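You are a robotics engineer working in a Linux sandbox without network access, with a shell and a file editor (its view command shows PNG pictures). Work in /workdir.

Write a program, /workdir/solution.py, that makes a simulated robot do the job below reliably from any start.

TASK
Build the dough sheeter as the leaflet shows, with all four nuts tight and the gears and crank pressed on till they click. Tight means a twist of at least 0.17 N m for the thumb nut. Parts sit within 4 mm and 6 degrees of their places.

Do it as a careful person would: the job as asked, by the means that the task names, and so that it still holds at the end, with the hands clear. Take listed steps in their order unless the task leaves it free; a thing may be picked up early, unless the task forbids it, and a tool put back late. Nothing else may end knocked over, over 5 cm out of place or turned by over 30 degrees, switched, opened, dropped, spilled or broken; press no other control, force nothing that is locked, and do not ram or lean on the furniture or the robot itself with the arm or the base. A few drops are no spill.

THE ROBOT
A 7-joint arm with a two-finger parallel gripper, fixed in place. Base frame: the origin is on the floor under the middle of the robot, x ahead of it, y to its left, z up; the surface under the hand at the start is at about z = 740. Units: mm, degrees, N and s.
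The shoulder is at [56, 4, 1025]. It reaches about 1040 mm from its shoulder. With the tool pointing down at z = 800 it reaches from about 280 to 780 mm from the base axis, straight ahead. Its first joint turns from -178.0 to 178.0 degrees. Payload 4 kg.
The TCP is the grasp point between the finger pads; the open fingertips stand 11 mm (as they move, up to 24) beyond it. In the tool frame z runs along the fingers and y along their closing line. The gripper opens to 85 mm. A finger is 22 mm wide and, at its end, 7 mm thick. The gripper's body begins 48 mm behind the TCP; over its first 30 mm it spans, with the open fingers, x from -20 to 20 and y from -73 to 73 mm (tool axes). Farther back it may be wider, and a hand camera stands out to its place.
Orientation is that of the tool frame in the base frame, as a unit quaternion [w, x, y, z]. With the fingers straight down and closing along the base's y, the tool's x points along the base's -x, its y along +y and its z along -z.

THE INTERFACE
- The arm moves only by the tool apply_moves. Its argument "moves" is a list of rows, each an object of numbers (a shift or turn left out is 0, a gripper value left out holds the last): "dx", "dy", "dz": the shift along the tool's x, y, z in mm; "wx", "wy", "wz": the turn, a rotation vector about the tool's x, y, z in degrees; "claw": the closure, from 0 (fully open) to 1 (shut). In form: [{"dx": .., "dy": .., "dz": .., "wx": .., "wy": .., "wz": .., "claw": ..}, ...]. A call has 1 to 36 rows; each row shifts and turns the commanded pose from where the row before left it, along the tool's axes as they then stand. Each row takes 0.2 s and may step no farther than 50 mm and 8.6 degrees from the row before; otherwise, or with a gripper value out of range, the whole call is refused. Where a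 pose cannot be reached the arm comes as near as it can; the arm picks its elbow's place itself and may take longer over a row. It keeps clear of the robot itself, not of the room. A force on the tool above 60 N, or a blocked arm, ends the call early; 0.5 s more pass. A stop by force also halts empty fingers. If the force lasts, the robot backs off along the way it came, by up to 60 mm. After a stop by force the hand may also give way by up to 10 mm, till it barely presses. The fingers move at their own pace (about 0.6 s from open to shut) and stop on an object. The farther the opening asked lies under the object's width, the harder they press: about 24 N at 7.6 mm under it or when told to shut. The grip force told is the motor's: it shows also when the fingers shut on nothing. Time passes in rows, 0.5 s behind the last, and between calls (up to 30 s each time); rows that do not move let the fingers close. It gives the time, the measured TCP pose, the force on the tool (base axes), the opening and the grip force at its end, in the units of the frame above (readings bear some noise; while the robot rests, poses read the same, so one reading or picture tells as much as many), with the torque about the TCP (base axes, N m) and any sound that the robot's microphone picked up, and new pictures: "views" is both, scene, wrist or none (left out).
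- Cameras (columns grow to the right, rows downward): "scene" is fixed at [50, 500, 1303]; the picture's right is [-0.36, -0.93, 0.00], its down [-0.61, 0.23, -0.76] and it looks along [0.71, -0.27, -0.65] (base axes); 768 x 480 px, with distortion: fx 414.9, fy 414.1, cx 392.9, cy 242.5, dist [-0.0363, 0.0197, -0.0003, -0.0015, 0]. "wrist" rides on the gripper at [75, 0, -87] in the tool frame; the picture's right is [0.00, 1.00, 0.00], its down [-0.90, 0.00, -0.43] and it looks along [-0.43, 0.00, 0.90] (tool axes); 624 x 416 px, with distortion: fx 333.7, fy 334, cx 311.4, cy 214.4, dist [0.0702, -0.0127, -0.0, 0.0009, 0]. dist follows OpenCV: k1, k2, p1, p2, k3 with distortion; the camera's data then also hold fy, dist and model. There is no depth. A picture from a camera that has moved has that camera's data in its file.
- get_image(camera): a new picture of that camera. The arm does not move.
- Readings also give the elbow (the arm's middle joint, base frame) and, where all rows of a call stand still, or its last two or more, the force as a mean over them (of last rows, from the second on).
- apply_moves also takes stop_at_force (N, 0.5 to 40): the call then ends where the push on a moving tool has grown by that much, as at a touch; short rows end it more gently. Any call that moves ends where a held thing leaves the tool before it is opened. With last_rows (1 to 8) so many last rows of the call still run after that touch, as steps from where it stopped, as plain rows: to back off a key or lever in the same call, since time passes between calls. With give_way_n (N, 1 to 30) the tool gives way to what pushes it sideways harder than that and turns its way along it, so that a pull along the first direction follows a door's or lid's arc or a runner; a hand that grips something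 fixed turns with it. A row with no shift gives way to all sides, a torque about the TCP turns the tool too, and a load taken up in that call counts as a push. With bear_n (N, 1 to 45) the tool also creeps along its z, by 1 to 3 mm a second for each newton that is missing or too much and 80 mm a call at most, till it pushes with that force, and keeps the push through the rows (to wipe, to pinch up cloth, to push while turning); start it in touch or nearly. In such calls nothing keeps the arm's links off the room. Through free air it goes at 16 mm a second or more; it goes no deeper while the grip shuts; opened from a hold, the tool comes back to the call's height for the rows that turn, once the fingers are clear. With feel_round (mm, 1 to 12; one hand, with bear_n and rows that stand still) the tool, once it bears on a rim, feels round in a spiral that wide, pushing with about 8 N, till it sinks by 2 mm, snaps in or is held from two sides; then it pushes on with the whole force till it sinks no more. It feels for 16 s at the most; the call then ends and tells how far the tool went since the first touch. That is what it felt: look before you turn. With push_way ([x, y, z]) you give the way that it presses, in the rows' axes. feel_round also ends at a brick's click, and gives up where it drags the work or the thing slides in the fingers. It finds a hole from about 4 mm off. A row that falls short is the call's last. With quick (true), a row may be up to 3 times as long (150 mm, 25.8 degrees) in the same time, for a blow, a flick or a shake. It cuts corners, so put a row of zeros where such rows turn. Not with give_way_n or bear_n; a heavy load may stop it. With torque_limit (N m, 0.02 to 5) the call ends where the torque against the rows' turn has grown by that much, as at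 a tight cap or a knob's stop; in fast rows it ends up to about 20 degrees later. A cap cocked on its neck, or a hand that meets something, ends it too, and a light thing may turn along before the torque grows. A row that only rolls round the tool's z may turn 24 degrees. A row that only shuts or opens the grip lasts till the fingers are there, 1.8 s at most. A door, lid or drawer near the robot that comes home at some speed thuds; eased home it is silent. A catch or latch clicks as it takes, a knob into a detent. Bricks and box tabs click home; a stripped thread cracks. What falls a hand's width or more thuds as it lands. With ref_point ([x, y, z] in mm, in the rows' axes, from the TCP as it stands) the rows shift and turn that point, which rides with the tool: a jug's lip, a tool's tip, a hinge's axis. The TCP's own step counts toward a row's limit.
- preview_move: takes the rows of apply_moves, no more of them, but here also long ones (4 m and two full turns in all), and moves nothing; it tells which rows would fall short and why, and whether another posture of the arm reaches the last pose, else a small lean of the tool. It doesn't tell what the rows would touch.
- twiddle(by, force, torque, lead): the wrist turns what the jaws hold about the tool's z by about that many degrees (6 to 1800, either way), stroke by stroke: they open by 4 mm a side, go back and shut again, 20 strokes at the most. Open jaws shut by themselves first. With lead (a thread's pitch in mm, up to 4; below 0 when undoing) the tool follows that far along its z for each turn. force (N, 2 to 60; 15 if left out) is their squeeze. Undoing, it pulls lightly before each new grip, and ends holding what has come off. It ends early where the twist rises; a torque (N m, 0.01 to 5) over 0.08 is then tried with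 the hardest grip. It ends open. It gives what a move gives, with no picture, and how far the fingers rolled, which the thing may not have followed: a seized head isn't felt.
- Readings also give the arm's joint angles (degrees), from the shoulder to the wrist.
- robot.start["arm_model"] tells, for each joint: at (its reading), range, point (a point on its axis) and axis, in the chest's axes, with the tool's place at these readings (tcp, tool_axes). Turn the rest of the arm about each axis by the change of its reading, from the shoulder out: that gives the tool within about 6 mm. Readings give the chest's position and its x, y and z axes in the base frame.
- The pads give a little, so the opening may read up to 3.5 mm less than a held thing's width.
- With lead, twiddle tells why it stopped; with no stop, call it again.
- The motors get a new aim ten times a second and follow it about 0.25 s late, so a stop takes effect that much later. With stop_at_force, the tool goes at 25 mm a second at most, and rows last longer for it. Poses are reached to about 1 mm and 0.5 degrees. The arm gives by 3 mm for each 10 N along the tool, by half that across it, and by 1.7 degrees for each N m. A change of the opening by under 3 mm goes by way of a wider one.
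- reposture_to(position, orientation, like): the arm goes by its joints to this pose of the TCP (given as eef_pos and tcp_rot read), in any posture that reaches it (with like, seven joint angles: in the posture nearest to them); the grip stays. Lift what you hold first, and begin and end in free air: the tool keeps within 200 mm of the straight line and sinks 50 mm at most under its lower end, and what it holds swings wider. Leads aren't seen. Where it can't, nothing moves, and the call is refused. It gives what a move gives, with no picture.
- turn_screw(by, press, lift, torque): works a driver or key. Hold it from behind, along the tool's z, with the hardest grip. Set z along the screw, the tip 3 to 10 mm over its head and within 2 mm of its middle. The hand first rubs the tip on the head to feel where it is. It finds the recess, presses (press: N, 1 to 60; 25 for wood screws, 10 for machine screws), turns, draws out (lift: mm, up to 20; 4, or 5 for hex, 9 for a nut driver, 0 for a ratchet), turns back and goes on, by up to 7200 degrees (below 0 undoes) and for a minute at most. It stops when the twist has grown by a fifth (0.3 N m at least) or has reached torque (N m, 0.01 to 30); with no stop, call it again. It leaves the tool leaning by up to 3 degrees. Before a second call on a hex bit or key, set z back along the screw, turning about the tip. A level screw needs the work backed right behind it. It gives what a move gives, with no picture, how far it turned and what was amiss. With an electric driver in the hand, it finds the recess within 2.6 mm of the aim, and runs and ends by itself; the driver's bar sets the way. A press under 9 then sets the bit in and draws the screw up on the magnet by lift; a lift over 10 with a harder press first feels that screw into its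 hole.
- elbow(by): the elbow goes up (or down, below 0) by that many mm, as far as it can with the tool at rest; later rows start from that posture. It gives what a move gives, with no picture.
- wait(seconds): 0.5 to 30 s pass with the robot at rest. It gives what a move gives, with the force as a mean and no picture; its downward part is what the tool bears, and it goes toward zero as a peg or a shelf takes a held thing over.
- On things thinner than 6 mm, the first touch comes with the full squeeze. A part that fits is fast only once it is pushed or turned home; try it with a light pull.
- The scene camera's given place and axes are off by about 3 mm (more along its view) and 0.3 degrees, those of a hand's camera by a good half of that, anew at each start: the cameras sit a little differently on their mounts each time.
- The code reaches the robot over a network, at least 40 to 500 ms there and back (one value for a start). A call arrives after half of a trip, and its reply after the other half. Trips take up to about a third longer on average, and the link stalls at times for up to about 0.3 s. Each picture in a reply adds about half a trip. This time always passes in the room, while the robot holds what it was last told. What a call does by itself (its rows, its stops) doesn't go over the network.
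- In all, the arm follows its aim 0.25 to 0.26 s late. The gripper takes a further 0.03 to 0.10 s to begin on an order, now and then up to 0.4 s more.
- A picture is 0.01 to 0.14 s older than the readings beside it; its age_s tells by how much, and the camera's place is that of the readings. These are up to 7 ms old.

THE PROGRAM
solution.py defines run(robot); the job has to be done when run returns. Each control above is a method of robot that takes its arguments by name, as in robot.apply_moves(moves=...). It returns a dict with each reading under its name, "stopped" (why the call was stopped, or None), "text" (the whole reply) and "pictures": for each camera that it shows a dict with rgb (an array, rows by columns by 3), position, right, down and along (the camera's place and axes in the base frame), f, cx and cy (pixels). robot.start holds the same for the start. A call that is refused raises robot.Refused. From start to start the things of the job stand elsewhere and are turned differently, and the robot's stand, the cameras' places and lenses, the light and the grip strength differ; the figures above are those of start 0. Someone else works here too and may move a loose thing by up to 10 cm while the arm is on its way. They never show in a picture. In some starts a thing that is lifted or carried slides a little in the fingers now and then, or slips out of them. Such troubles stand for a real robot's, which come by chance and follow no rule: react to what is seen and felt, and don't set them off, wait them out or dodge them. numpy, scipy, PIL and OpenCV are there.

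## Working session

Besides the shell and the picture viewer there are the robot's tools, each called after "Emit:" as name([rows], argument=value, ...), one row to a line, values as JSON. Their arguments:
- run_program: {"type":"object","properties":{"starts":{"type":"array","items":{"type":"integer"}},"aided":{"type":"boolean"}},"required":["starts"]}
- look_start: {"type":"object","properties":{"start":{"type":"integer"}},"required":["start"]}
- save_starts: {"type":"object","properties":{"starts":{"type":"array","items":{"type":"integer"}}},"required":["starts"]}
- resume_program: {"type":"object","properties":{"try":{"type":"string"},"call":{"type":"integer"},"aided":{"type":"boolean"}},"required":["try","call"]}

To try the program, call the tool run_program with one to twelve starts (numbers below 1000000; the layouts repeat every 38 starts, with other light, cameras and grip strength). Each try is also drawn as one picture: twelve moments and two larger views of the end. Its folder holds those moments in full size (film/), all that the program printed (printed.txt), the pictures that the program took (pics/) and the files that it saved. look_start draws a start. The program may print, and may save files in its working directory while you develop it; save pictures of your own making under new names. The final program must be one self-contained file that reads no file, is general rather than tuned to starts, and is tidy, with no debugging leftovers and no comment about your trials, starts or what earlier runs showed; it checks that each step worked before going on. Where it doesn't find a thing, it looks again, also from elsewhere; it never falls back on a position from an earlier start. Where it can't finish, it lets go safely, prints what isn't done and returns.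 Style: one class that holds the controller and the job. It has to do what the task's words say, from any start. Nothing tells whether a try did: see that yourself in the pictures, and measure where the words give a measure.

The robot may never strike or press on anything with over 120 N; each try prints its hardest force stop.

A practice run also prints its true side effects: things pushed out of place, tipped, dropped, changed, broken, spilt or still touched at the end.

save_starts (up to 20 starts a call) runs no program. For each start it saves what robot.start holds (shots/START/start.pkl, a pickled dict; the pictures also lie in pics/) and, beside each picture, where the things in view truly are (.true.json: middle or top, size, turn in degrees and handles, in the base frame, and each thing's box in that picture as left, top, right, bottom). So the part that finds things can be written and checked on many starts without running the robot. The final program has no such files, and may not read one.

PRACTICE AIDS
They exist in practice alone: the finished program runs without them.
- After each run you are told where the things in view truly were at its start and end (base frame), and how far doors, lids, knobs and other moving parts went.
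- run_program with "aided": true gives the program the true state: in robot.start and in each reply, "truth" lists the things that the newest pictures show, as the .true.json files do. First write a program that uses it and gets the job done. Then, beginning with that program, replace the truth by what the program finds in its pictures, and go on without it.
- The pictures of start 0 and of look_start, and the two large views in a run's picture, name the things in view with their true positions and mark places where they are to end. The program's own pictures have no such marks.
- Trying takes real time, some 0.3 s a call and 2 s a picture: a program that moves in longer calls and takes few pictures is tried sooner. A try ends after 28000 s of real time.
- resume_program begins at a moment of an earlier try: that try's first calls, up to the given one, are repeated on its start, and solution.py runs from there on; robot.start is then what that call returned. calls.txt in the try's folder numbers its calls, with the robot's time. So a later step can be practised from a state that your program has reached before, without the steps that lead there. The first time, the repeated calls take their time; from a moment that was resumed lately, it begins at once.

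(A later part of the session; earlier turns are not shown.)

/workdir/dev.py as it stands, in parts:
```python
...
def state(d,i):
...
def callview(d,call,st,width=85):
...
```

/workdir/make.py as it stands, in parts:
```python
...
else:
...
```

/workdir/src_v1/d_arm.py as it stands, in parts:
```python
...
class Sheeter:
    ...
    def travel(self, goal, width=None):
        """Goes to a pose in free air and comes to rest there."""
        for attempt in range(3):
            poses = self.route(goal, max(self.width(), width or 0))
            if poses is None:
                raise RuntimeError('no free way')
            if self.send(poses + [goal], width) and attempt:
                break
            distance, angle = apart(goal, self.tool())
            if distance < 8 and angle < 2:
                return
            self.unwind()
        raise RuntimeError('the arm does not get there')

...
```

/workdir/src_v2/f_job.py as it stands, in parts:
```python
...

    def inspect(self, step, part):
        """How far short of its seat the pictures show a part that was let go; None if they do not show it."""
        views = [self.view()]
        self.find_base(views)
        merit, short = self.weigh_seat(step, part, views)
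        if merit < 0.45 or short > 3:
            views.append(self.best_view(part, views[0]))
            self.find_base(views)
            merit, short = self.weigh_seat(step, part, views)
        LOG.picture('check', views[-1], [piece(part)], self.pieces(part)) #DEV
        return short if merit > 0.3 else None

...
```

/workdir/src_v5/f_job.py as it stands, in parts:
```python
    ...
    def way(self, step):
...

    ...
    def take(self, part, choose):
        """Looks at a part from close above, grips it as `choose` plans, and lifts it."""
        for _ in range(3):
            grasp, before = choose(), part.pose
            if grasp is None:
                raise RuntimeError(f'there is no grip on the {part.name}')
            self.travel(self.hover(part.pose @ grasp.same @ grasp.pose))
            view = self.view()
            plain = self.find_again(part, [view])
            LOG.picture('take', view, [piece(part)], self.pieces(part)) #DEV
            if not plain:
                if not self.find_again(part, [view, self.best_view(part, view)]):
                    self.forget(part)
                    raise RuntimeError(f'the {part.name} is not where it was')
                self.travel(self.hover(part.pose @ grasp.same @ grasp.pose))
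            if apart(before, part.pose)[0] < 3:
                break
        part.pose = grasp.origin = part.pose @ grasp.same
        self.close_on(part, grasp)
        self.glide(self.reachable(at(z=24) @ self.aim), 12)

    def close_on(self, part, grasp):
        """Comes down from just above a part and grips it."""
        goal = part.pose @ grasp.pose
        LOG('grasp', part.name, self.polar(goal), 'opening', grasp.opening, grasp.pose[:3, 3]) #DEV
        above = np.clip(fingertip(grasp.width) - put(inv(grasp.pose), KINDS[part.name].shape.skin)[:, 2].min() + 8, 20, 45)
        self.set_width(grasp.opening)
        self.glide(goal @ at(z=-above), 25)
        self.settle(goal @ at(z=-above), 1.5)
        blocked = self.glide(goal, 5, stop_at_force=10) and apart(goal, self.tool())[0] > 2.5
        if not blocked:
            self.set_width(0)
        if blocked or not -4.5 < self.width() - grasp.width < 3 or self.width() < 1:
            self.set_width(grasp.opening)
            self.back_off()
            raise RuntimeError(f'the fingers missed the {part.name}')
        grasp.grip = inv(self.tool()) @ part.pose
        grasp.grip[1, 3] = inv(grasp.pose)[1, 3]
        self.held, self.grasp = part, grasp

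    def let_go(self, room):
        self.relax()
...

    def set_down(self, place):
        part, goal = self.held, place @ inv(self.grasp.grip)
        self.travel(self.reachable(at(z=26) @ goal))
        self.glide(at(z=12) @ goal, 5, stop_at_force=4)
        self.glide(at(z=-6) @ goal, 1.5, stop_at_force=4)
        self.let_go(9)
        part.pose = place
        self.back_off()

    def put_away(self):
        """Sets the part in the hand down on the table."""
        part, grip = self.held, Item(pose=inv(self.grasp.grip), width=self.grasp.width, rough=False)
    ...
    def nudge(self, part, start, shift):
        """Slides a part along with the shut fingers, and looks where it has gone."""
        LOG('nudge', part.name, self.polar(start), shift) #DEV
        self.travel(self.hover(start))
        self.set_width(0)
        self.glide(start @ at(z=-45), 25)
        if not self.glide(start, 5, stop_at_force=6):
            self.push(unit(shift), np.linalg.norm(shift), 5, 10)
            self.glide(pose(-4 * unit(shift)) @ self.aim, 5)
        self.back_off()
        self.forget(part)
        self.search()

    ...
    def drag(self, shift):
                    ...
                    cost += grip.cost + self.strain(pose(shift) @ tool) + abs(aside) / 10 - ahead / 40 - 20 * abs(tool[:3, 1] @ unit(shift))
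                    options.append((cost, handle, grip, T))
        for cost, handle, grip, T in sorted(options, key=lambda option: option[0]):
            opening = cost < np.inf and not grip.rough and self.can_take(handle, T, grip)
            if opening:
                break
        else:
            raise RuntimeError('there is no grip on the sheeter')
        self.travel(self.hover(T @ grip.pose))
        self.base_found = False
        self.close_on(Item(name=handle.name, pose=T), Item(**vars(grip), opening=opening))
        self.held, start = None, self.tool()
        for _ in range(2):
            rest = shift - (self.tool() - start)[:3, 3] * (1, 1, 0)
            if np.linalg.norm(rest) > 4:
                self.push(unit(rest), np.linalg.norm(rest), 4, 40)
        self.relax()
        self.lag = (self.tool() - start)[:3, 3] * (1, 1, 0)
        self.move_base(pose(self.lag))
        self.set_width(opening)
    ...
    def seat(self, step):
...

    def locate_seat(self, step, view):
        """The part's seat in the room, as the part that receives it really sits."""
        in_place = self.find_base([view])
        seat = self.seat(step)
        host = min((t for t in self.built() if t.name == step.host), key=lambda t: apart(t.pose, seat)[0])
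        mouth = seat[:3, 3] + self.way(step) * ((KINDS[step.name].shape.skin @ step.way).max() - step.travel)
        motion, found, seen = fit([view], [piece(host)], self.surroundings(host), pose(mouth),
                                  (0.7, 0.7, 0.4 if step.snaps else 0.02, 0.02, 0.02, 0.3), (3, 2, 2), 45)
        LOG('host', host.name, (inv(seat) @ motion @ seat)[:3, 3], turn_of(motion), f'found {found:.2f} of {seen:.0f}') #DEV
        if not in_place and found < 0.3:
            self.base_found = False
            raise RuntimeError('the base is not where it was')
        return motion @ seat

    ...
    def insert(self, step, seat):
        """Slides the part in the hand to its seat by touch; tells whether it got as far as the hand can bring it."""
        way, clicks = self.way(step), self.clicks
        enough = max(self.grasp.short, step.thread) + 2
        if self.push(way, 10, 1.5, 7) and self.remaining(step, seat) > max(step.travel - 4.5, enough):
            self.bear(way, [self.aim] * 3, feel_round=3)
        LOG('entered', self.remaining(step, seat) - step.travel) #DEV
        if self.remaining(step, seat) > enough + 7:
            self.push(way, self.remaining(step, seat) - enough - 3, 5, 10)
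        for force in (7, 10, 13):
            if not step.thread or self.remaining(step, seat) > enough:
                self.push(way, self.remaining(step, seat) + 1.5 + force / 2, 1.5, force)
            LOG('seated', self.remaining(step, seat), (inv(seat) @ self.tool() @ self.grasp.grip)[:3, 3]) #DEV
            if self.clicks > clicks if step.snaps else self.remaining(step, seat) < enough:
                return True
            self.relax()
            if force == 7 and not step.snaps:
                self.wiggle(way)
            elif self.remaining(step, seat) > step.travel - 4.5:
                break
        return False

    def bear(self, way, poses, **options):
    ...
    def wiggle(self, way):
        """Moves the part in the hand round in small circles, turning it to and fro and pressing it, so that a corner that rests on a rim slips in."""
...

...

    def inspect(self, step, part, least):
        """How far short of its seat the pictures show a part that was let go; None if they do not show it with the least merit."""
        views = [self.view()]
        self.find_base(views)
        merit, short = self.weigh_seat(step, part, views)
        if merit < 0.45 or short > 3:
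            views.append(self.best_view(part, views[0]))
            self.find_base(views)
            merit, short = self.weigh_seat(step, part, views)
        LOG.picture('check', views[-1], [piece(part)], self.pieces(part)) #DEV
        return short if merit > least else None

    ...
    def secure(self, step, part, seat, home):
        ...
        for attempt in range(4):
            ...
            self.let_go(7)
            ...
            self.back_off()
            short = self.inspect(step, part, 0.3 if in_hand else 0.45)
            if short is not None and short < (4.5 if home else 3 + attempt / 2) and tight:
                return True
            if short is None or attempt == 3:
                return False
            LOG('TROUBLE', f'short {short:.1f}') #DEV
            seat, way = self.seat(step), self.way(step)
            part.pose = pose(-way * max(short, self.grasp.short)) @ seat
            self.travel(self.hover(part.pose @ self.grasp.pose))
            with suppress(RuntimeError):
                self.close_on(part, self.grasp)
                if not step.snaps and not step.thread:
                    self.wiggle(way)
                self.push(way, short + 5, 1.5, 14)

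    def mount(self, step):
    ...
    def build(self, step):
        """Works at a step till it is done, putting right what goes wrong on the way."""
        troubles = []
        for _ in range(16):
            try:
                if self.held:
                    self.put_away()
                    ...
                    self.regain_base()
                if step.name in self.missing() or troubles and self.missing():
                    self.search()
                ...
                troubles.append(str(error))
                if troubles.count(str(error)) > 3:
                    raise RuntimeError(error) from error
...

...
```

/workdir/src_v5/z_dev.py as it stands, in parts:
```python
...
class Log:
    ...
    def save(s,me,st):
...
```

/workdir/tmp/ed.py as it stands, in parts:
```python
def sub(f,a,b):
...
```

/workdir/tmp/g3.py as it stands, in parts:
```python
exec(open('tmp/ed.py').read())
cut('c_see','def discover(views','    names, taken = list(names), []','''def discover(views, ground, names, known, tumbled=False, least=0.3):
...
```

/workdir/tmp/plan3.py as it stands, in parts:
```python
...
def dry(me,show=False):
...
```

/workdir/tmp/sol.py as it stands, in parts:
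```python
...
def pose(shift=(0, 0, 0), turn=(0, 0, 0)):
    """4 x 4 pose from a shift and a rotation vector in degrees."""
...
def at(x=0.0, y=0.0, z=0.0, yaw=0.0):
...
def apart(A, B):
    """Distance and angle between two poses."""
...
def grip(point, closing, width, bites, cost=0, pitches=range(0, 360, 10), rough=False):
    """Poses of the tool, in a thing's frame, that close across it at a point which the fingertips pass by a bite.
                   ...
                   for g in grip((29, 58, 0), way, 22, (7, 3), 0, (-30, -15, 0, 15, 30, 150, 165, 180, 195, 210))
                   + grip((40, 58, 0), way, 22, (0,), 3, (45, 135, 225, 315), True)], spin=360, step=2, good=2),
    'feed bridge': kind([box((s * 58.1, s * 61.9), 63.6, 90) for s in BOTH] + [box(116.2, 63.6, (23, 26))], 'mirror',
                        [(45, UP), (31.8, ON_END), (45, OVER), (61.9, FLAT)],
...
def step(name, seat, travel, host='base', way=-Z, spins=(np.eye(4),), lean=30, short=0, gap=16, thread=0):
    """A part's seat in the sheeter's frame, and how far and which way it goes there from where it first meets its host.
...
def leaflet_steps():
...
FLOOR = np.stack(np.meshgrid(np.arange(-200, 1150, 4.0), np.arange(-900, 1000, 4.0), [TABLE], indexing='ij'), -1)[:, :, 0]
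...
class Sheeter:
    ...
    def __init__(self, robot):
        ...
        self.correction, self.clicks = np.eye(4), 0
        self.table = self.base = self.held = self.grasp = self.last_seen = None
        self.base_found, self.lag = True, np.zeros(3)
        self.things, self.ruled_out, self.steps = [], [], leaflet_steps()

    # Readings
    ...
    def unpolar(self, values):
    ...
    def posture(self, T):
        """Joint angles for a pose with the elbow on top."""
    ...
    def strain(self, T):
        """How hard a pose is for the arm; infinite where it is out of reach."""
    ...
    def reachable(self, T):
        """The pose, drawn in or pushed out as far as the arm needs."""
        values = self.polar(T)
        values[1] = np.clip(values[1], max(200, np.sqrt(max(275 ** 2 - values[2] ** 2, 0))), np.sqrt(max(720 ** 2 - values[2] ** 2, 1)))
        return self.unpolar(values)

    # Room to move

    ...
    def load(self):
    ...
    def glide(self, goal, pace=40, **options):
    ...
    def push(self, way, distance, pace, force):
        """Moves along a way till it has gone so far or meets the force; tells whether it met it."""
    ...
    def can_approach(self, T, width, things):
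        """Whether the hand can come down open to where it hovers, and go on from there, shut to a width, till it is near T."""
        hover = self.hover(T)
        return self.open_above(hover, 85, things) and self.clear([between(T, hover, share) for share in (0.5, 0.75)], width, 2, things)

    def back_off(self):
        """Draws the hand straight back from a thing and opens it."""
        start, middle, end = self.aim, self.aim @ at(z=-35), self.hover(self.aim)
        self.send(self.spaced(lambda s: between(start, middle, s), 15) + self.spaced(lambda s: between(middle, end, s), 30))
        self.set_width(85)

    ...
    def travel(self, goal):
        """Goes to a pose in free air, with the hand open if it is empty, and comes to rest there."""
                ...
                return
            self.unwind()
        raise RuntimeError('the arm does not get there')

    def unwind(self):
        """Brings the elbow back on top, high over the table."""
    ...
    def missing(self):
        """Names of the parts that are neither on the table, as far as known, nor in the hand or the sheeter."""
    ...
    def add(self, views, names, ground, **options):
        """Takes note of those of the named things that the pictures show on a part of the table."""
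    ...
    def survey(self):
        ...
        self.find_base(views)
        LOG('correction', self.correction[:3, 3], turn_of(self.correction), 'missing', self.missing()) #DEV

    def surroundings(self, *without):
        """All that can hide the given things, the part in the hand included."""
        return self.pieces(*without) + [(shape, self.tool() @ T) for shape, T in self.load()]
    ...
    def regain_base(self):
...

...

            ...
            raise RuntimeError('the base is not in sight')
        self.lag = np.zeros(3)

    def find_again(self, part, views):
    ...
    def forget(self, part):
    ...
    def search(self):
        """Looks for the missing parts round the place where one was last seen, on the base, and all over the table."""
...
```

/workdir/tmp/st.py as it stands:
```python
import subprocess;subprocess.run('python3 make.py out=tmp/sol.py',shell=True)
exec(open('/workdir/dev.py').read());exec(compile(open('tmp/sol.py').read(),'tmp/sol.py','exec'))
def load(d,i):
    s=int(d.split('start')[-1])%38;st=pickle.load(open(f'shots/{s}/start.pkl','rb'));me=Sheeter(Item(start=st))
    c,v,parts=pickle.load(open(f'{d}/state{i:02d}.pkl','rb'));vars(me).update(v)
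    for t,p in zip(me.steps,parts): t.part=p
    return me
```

```bash
cd /workdir; for s in 116 126; do awk '/STEP 12 /{f=1} /STEP 13 /{f=0} f' runs/023_start$s/log.txt | grep torq= | cut -c1-520 | sed -n '1p;$p'; awk '/STEP 12 /{f=1} /STEP 13 /{f=0} f' runs/023_start$s/log.txt | grep "torque asked" | cut -c1-620;  awk '/STEP 12 /{f=1} /STEP 13 /{f=0} f' runs/023_start$s/log.txt | grep -c torq=; done
```

```text
[308 565s 706r]    mv 0  torq=0.255 [398.8 -92.9 921.8] e [0. 0. 0.] 0.0 F [-0.4, -0.7, -0.6] M [-0.01, -0.01, 0.01] w 36.7 q [18, 115, -6, 50, -83] fingers rolled: 150.0 | strokes: 2
[340 774s 1106r]    mv 0  torq=0.44200000000000006 [399.7 -91.9 922.9] e [0. 0. 0.] 0.0 F [-0.5, -0.1, -0.8] M [0.04, -0.01, 0.0] w 35.1 q [-21, 114, 8, 52, -74] fingers rolled: 150.0 | strokes: 2
[336 742s 1038r]    mv 0  torq=0.255 [399.3 -91.  922.5] e [0. 0. 0.] 0.0 F [-1.1, -0.6, -0.1] M [0.01, 0.03, -0.03] w 37.0 q [-64, 113, 30, 58, -26] fingers rolled: 92.0 | strokes: 4 | stopped: the twist at the wrist rose to the torque asked for
17
[318 646s 772r]    mv 0  torq=0.255 [314.7  97.6 923. ] e [0. 0. 0.] 0.0 F [0.6, -0.3, -0.5] M [0.0, -0.03, 0.0] w 35.8 q [-31, 126, 5, 48, -75] fingers rolled: 150.0 | strokes: 2
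[348 836s 1108r]    mv 0  torq=0.44200000000000006 [314.9  96.8 923.3] e [0. 0. 0.] 0.0 F [0.2, -0.2, -0.3] M [0.0, -0.03, -0.01] w 36.6 q [-93, 125, 42, 64, 37] fingers rolled: 40.0 | strokes: 2 | stopped: the twist at the wrist rose to the torque asked for
[346 818s 1075r]    mv 0  torq=0.255 [315.3  96.8 921.4] e [0. 0. 0.] 0.0 F [0.3, 0.2, 0.1] M [0.03, 0.0, 0.0] w 36.3 q [-64, 126, 16, 49, -38] fingers rolled: 84.0 | strokes: 3 | stopped: the twist at the wrist rose to the torque asked for
[348 836s 1108r]    mv 0  torq=0.44200000000000006 [314.9  96.8 923.3] e [0. 0. 0.] 0.0 F [0.2, -0.2, -0.3] M [0.0, -0.03, -0.01] w 36.6 q [-93, 125, 42, 64, 37] fingers rolled: 40.0 | strokes: 2 | stopped: the twist at the wrist rose to the torque asked for
16
```

```bash
cd /workdir; python3 - <<'E'
import glob
from PIL import Image
ims=[]
for d in sorted(glob.glob('runs/023*')):
    f=sorted(glob.glob(d+'/v*_20_end.jpg'))
    print(d,len(f), sorted(glob.glob(d+'/film/*'))[-3:] if '114' in d else '')
E
```

```text
runs/023_start114 1 ['runs/023_start114/film/09_1317s.png', 'runs/023_start114/film/10_1634s.png', 'runs/023_start114/film/11_1917s.png']
runs/023_start116 1 
runs/023_start118 0 
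runs/023_start122 1 
runs/023_start125 1 
runs/023_start126 1 
runs/023_start127 1 
runs/023_start131 1 
runs/023_start134 1 
runs/023_start143 1 
runs/023_start146 1 
runs/023_start148 1 
```

View /workdir/runs/023_start131/film.png

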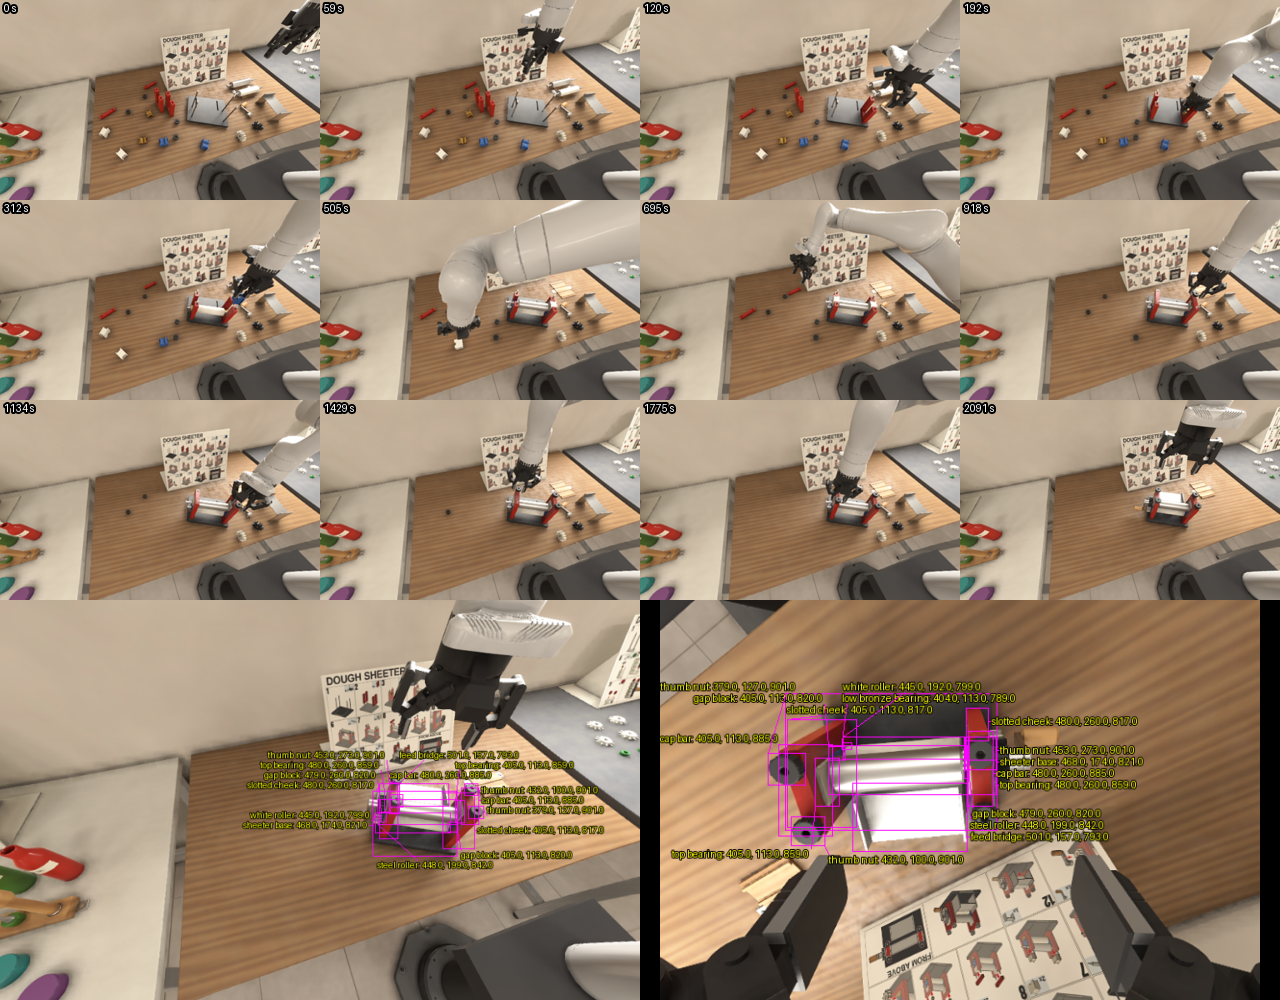

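```bash
cd /workdir; cat > tmp/ends.py <<'E'
import glob,sys,re
from PIL import Image,ImageDraw
ds=sorted(glob.glob(f'runs/{sys.argv[1]}_*'));W,H=468,312
S=Image.new('RGB',(W*3,H*4))
for i,d in enumerate(ds):
    f=sorted(glob.glob(d+'/'+sys.argv[2]))
    if f:
        im=Image.open(f[-1]).convert('RGB').resize((W,H));ImageDraw.Draw(im).text((4,4),d[9:],fill=(255,255,0));S.paste(im,(i%3*W,i//3*H))
S.save('tmp/a.png')
E
python3 tmp/ends.py 023 'v*_18_check.jpg'
```

```text
(no output)
```

View /workdir/tmp/a.png

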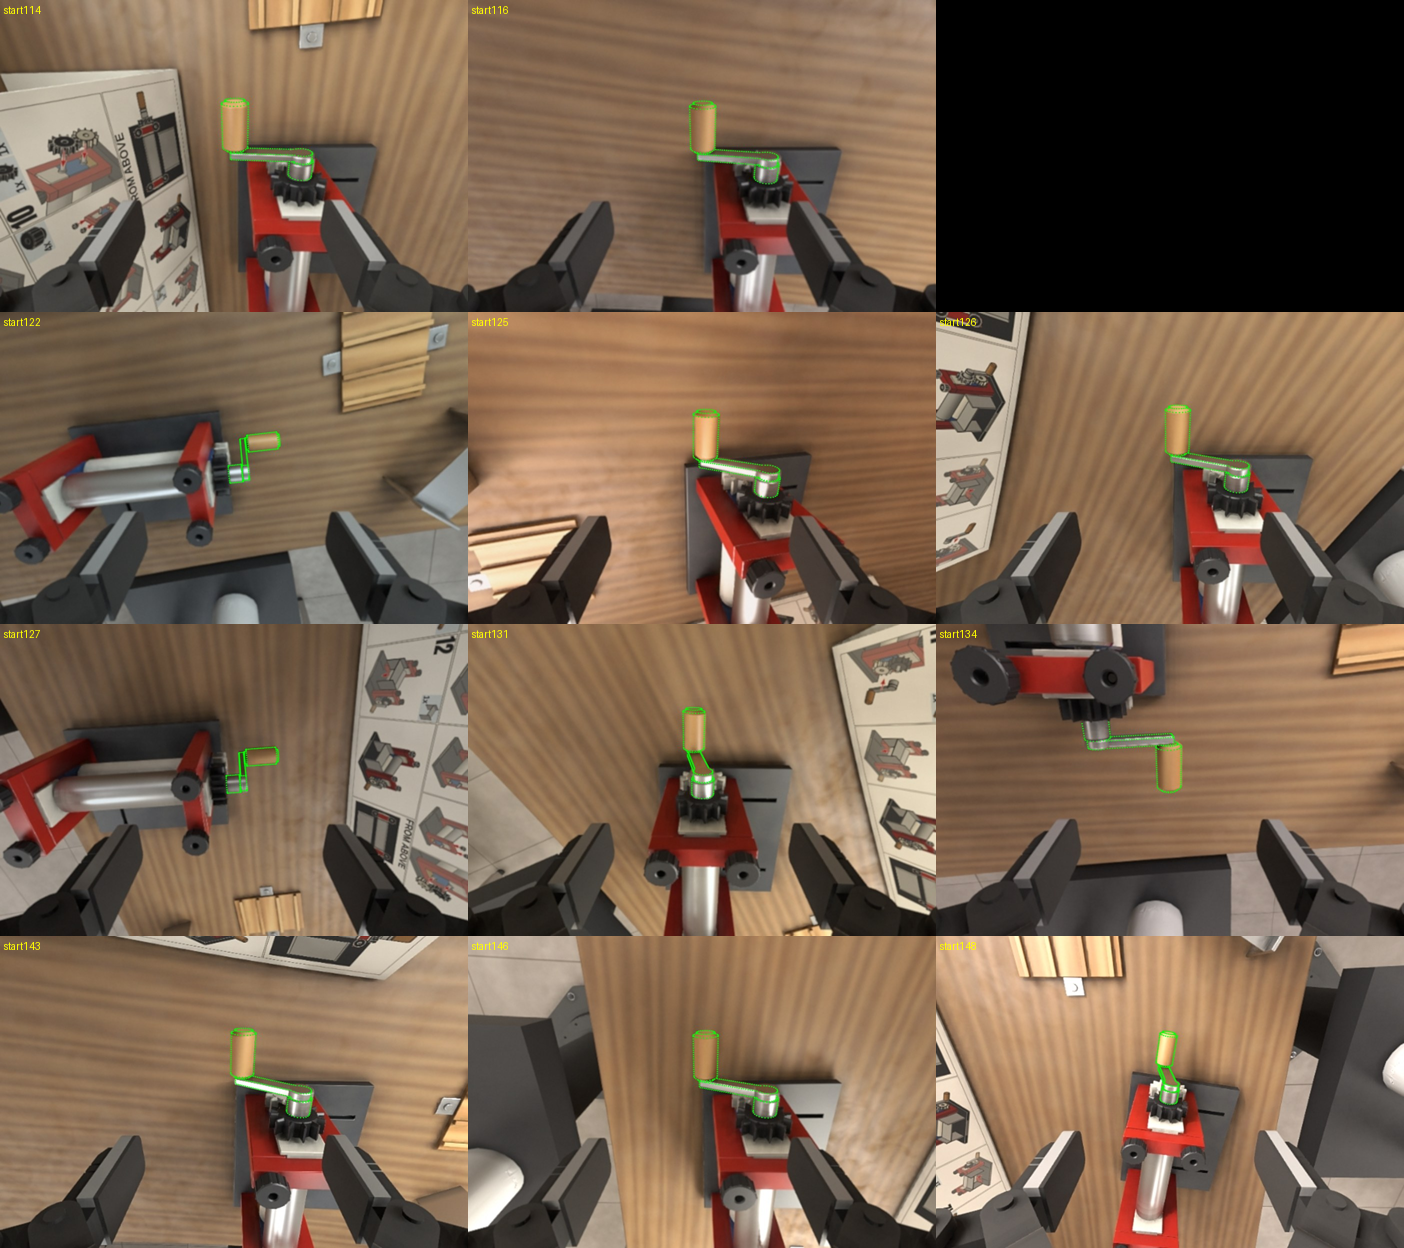

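```bash
cd /workdir; export OMP_NUM_THREADS=1; grep -h "correction" runs/023*/log.txt | sed 's/.*missing/missing/' | sort | uniq -c; cat tmp/ed.py; cat > tmp/e20.py <<'E'
exec(open('tmp/ed.py').read())
D,E,F,B='d_arm','e_look','f_job','b_parts'
sub(D,'''        """The pose, drawn in or pushed out as far as the arm needs."""''','''        """The pose, drawn in, pushed out or stood upright as far as the arm needs."""''')
sub(D,'''np.sqrt(max(720 ** 2 - values[2] ** 2, 1)))
''','''np.sqrt(max(720 ** 2 - values[2] ** 2, 1)))
        while values[1] > 250 and self.posture(self.unpolar(values))[5] > 113:
            values -= (0, 10, 0, 0, 2 * (values[4] > 0), 0)
''')
sub(D,'''shut to a width, till it is near T."""
        hover = self.hover(T)
''','''shut to a width, till it is near T.

        An approach that has gone wrong twice is not made again.
        """
        failures = sum(distance < 12 and angle < 25 for distance, angle in (apart(T, other) for other in self.failed))
        if failures > 1 or self.strain(T @ at(z=-45)) == np.inf:
            return False
        hover = self.hover(T)
''')
sub(D,'''        self.table = self.base = self.held = self.grasp = self.last_seen = None
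        self.base_found, self.lag = True, np.zeros(3)
        self.things, self.ruled_out, self.steps = [], [], leaflet_steps()
''','''        self.table = self.base = self.held = self.grasp = self.last_seen = self.target = None
        self.base_found, self.base_certain, self.lag = True, False, np.zeros(3)
        self.things, self.ruled_out, self.failed, self.steps = [], [], [], leaflet_steps()
''')
sub(D,'''        for _ in range(3):
            if abs(self.reply['joint angles'][2]) > 50:''','''        for attempt in range(3):
            if abs(self.reply['joint angles'][2]) > 50:''')
sub(D,'''                return
            self.unwind()
        raise RuntimeError('the arm does not get there')
''','''                return
            if attempt or distance > 20:
                self.unwind()
        raise RuntimeError('the arm does not get there')

    def approach(self, T):
        """Goes to where the hand hovers before a pose."""
        self.target = T
        self.travel(self.hover(T))
''')
s=open('src/f_job.py').read()
s=s.replace('self.travel(self.hover(part.pose @ grasp.same @ grasp.pose))','self.approach(part.pose @ grasp.same @ grasp.pose)').replace('self.travel(self.hover(start))','self.approach(start)').replace('self.travel(self.hover(T @ grip.pose))','self.approach(T @ grip.pose)').replace('self.travel(self.hover(part.pose @ self.grasp.pose))','self.approach(part.pose @ self.grasp.pose)')
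open('src/f_job.py','w').write(s)
sub(F,'''        self.close_on(part, grasp)
        self.glide(self.reachable(at(z=24)''','''        if not self.close_on(part, grasp):
            self.forget(part)
            raise RuntimeError(f'the fingers missed the {part.name}')
        self.glide(self.reachable(at(z=24)''')
sub(F,'''"""Comes down from just above a part and grips it."""''','''"""Comes down from just above a part and grips it; tells whether the fingers got it."""''')
sub(F,'''            raise RuntimeError(f'the fingers missed the {part.name}')
        grasp.grip = inv''','''            return False
        grasp.grip = inv''')
sub(F,'''        self.held, self.grasp = part, grasp
''','''        self.held, self.grasp = part, grasp
        return True
''')
sub(F,'''        self.close_on(Item(name=handle.name, pose=T), Item(**vars(grip), opening=opening))
''','''        if not self.close_on(Item(name=handle.name, pose=T), Item(**vars(grip), opening=opening)):
            raise RuntimeError('the fingers missed the sheeter')
''')
sub(F,'''            with suppress(RuntimeError):
                self.close_on(part, self.grasp)
                if not step.snaps and not step.thread:
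                    self.wiggle(way)
                self.push(way, short + 5, 1.5, 14)
''','''            if self.close_on(part, self.grasp):
                with suppress(RuntimeError):
                    if not step.snaps and not step.thread:
                        self.wiggle(way)
                    self.push(way, short + 5, 1.5, 14)
''')
sub(F,'''    def set_down(self, place):
''','''    def set_down(self, place):
        """Sets the part in the hand on the table; one that is left to tip over has to be found again."""
''')
sub(F,'''        part.pose = place
        self.back_off()
''','''        part.pose = place
        self.back_off()
        if abs(place[2, :3]).max() < 0.99:
            self.forget(part)
''')
sub(F,'''"""Slides a part along with the shut fingers, and looks where it has gone."""''','''"""Slides a part along with the shut fingers; it has to be found again."""''')
sub(F,'''        self.forget(part)
        self.search()
''','''        self.forget(part)
''')
sub(F,'''        if not in_place and found < 0.3:
            self.base_found = False''','''        if not (in_place or found > 0.3 or self.base_certain):
            self.base_found = False''')
sub(F,'''        way, clicks = self.way(step), self.clicks
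''','''        way, clicks, self.base_certain = self.way(step), self.clicks, False
''')
sub(E,'''        self.lag = np.zeros(3)
''','''        self.base_certain, self.lag = True, np.zeros(3)
''')
sub(E,''''missing', self.missing()) #DEV
''',''''missing', self.missing()) #DEV
        if self.missing():
            self.search()
''')
sub(F,'''    def inspect(self, step, part, least):
        """How far short of its seat the pictures show a part that was let go; None if they do not show it with the least merit."""''','''    def inspect(self, step, part):
        """How well new pictures, from a second side if need be, show a part that was let go, and how far short of its seat."""''')
sub(F,'''        return short if merit > least else None''','''        return merit, short''')
sub(F,'''            short = self.inspect(step, part, 0.3 if in_hand else 0.45)
            if short is not None and short < (4.5 if home else 3 + attempt / 2) and tight:
                return True
            if short is None or attempt == 3:
                return False
''','''            merit, short = self.inspect(step, part)
            if merit < (0.3 if in_hand else 0.45):
                return home and tight and merit > 0.15
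            if tight and short < (4.5 if home else 3 + attempt / 2):
                return True
            if attempt == 3:
                return False
''')
sub(F,'''        troubles = []
        for _ in range(16):
            try:
''','''        troubles, self.failed = [], []
        for attempt in range(24):
            self.target = None
            try:
''')
sub(F,'''or troubles and self.missing():''','''or attempt and self.missing():''')
sub(F,'''                if troubles.count(str(error)) > 3:''','''                if self.target is not None:
                    self.failed.append(self.target)
                if troubles.count(str(error)) > (3 if self.target is None else 6):''')
sub(B,'''(45, 135, 225, 315), True)], spin=360, step=2, good=2),''','''(45, 135, 225, 315), True)]
                  + grip((11.6, 29, 0), X, 6.2, (6, 2), 3, rough=True) + grip((0, 0, 0), Y, 20, (6, 2), 5, rough=True), spin=360, step=2, good=2),''')
E
python3 tmp/e20.py && python3 make.py out=tmp/sol.py && cat > tmp/t8.py <<'E'
exec(open('tmp/plan3.py').read().split("if __name__")[0])
d='runs/023_start118';me=load(d,18)
c,v,r=pickle.load(open(d+'/d608_18_search.pkl','rb'));st=state(d,18)
vs=[callview(d,k,st) for k in (614,616)]
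cr=[t for t in me.things if t.name=='crank'][0];me.forget(cr)
me.add(vs,['crank'],me.table*(np.linalg.norm(FLOOR-(434,-114,740),axis=2)<90),tumbled=True)
print(me.things[-1].pose);print(dry(me))
E
python3 tmp/t8.py
```

```text
     12 missing []
def sub(f,a,b):
    f='src/'+f+'.py';s=open(f).read();assert s.count(a)==1,(f,a,s.count(a));open(f,'w').write(s.replace(a,b))
def cut(f,a,z,b):
    "replace from a up to (not including) z"
    f='src/'+f+'.py';s=open(f).read();assert s.count(a)==1,(f,a,s.count(a));i=s.index(a);j=s.index(z,i+1) if z else len(s);open(f,'w').write(s[:i]+b+s[j:])
[[   0.94    0.35    0.    434.21]
 [   0.35   -0.94    0.   -113.99]
 [   0.      0.     -1.    750.3 ]
 [   0.      0.      0.      1.  ]]
[shift crank [457.   7.   7.] to [360. 272.]]
```

```bash
cd /workdir; export OMP_NUM_THREADS=1; (timeout 280 python3 tmp/plan3.py $(ls -d runs/023*|head -6) runs/018_start{1,47} > tmp/p1.txt 2>&1 &  timeout 280 python3 tmp/plan3.py $(ls -d runs/023*|tail -6) runs/019_start{18,21}  > tmp/p2.txt 2>&1; wait); cat tmp/p1.txt tmp/p2.txt | sed 's/ to \[[^]]*\]//g' | cut -c1-330; cat tmp/mc.py
```

```text
023_start114 [shift cap bar [715. -38. -14.]] [shift thumb nut [692.  -1. -10.]] [shift thumb nut [673.   1. -10.]] [shift thumb nut [680.   2. -40.]]
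023_start116 [shift gap block [691.  15. -13.]]
023_start118 
023_start122 
023_start125 [shift bronze bearing [301.   5.   9.]] [shift bronze bearing [685.   4.  -9.]] [shift gap block [704.  14. -14.]] [shift thumb nut [701.  -3. -20.]] [drag [42. -2.  0.] by cap bar [-82.  -0. 152.]] white gear 10s
023_start126 [shift thumb nut [699.  -1. -10.]]
018_start1 [shift bronze bearing [713. -11. -17.]] [shift bronze bearing [695.  12. -38.]] [shift gap block [707.  10.  -2.]] [shift thumb nut [699.  -1. -10.]]
018_start47 [nudge cap bar [702.  -4. -37. -96.] [-52. -52.   0.]] [nudge cap bar [719.  -7. -18. -22.] [-63. -37.   0.]] [shift thumb nut [685.  -1. -20.]]
023_start127 [shift gap block [665.   4. -20.]]
023_start131 [shift top bearing [672.  -1. -30.]] [nudge cap bar [658. -13. -34.  69.] [-71. -19.   0.]] [shift cap bar [722.  30.  -1.]] [nudge cap bar [ 724.    8.  -36. -129.] [-71. -19.   0.]] [nudge cap bar [ 719.  -28.  -25. -138.] [-71. -19.   0.]] [shift thumb nut [714.   1. -10.]] [shift thumb nut [676.  -1. -20.]]
023_start134 [drag [67. -7.  0.] by cheek [-82. -29. 125.]] [nudge cap bar [693. -13. -14. -42.] [ 19. -71.   0.]] [drag [ 96. -11.   0.] by cap bar [-82.  -0. 152.]] white gear 18s
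023_start143 [shift gap block [670.   3. -10.]] [shift thumb nut [677.   1. -10.]] [shift thumb nut [674.  -1. -10.]] [shift white gear [381.  -0.  -0.]] [drag [-67.  -0.   0.] by cap bar [-82.   0. 152.]] white gear 22s
023_start146 [shift bronze bearing [274.   7.   7.]]
023_start148 [nudge top bearing [575. -20. -31. 108.] [52. 52.  0.]] [shift top bearing [689.  -7. -29.]] [nudge cap bar [ 719.    7.  -18. -116.] [-63. -37.   0.]] [nudge cap bar [ 686.  -15.  -12. -140.] [-71. -19.   0.]] [shift thumb nut [698.   1. -10.]]
import sys,time,glob,os
exec(open('tmp/st.py').read().replace("subprocess.run('python3 make.py out=tmp/sol.py',shell=True)","0"))
def case(seed):
    rng=np.random.default_rng(seed);ds=sorted(glob.glob('runs/01[89]_*'))
    while True:
        d=ds[rng.integers(len(ds))];i=int(rng.integers(20))
        if os.path.exists(f'{d}/state{i:02d}.pkl'): break
    me=load(d,i);me.ruled_out=[];step=me.steps[i];k=KINDS[step.name]
    part=[t for t in me.loose() if t.name==step.name][0]
    while True:
        r=int(rng.integers(len(k.rests)));rest=k.rests[r]
        if put(rest,k.shape.skin)[:,2].min()>2: continue
        T=at(rng.uniform(-170,170),rng.uniform(-170,120),0,rng.uniform(0,360))@rest
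        c=put(T,k.shape.bulk).mean(0)
        if abs(c[0])<100 and -107<c[1]<50: T=at(z=16)@T
        P=me.base.pose@T
        if clearance([(k.shape,at(z=1)@P)],me.pieces(part),.5)>=.3 and me.table[cell(put(P,k.shape.skin))].all(): break
    part.pose=P
    return me,step,part,f'{seed} {d[5:]} {i} {step.name} r{r} {T[:3,3].round()} y{yaw_of(T):.0f}'
if __name__=='__main__':
  for seed in eval(sys.argv[1]):
    me,stp,part,tag=case(seed);t=time.time()
    res='plan' if me.plan(part,stp) else 'shift' if me.plan_shift(part) else 'nudge' if me.plan_nudge(part) else 'NONE'
    print(res,tag,f'{time.time()-t:.0f}s',flush=True)
```

```bash
cd /workdir; python3 make.py drop=0.25 skip=13,14,15
```

```text
(no output)
```

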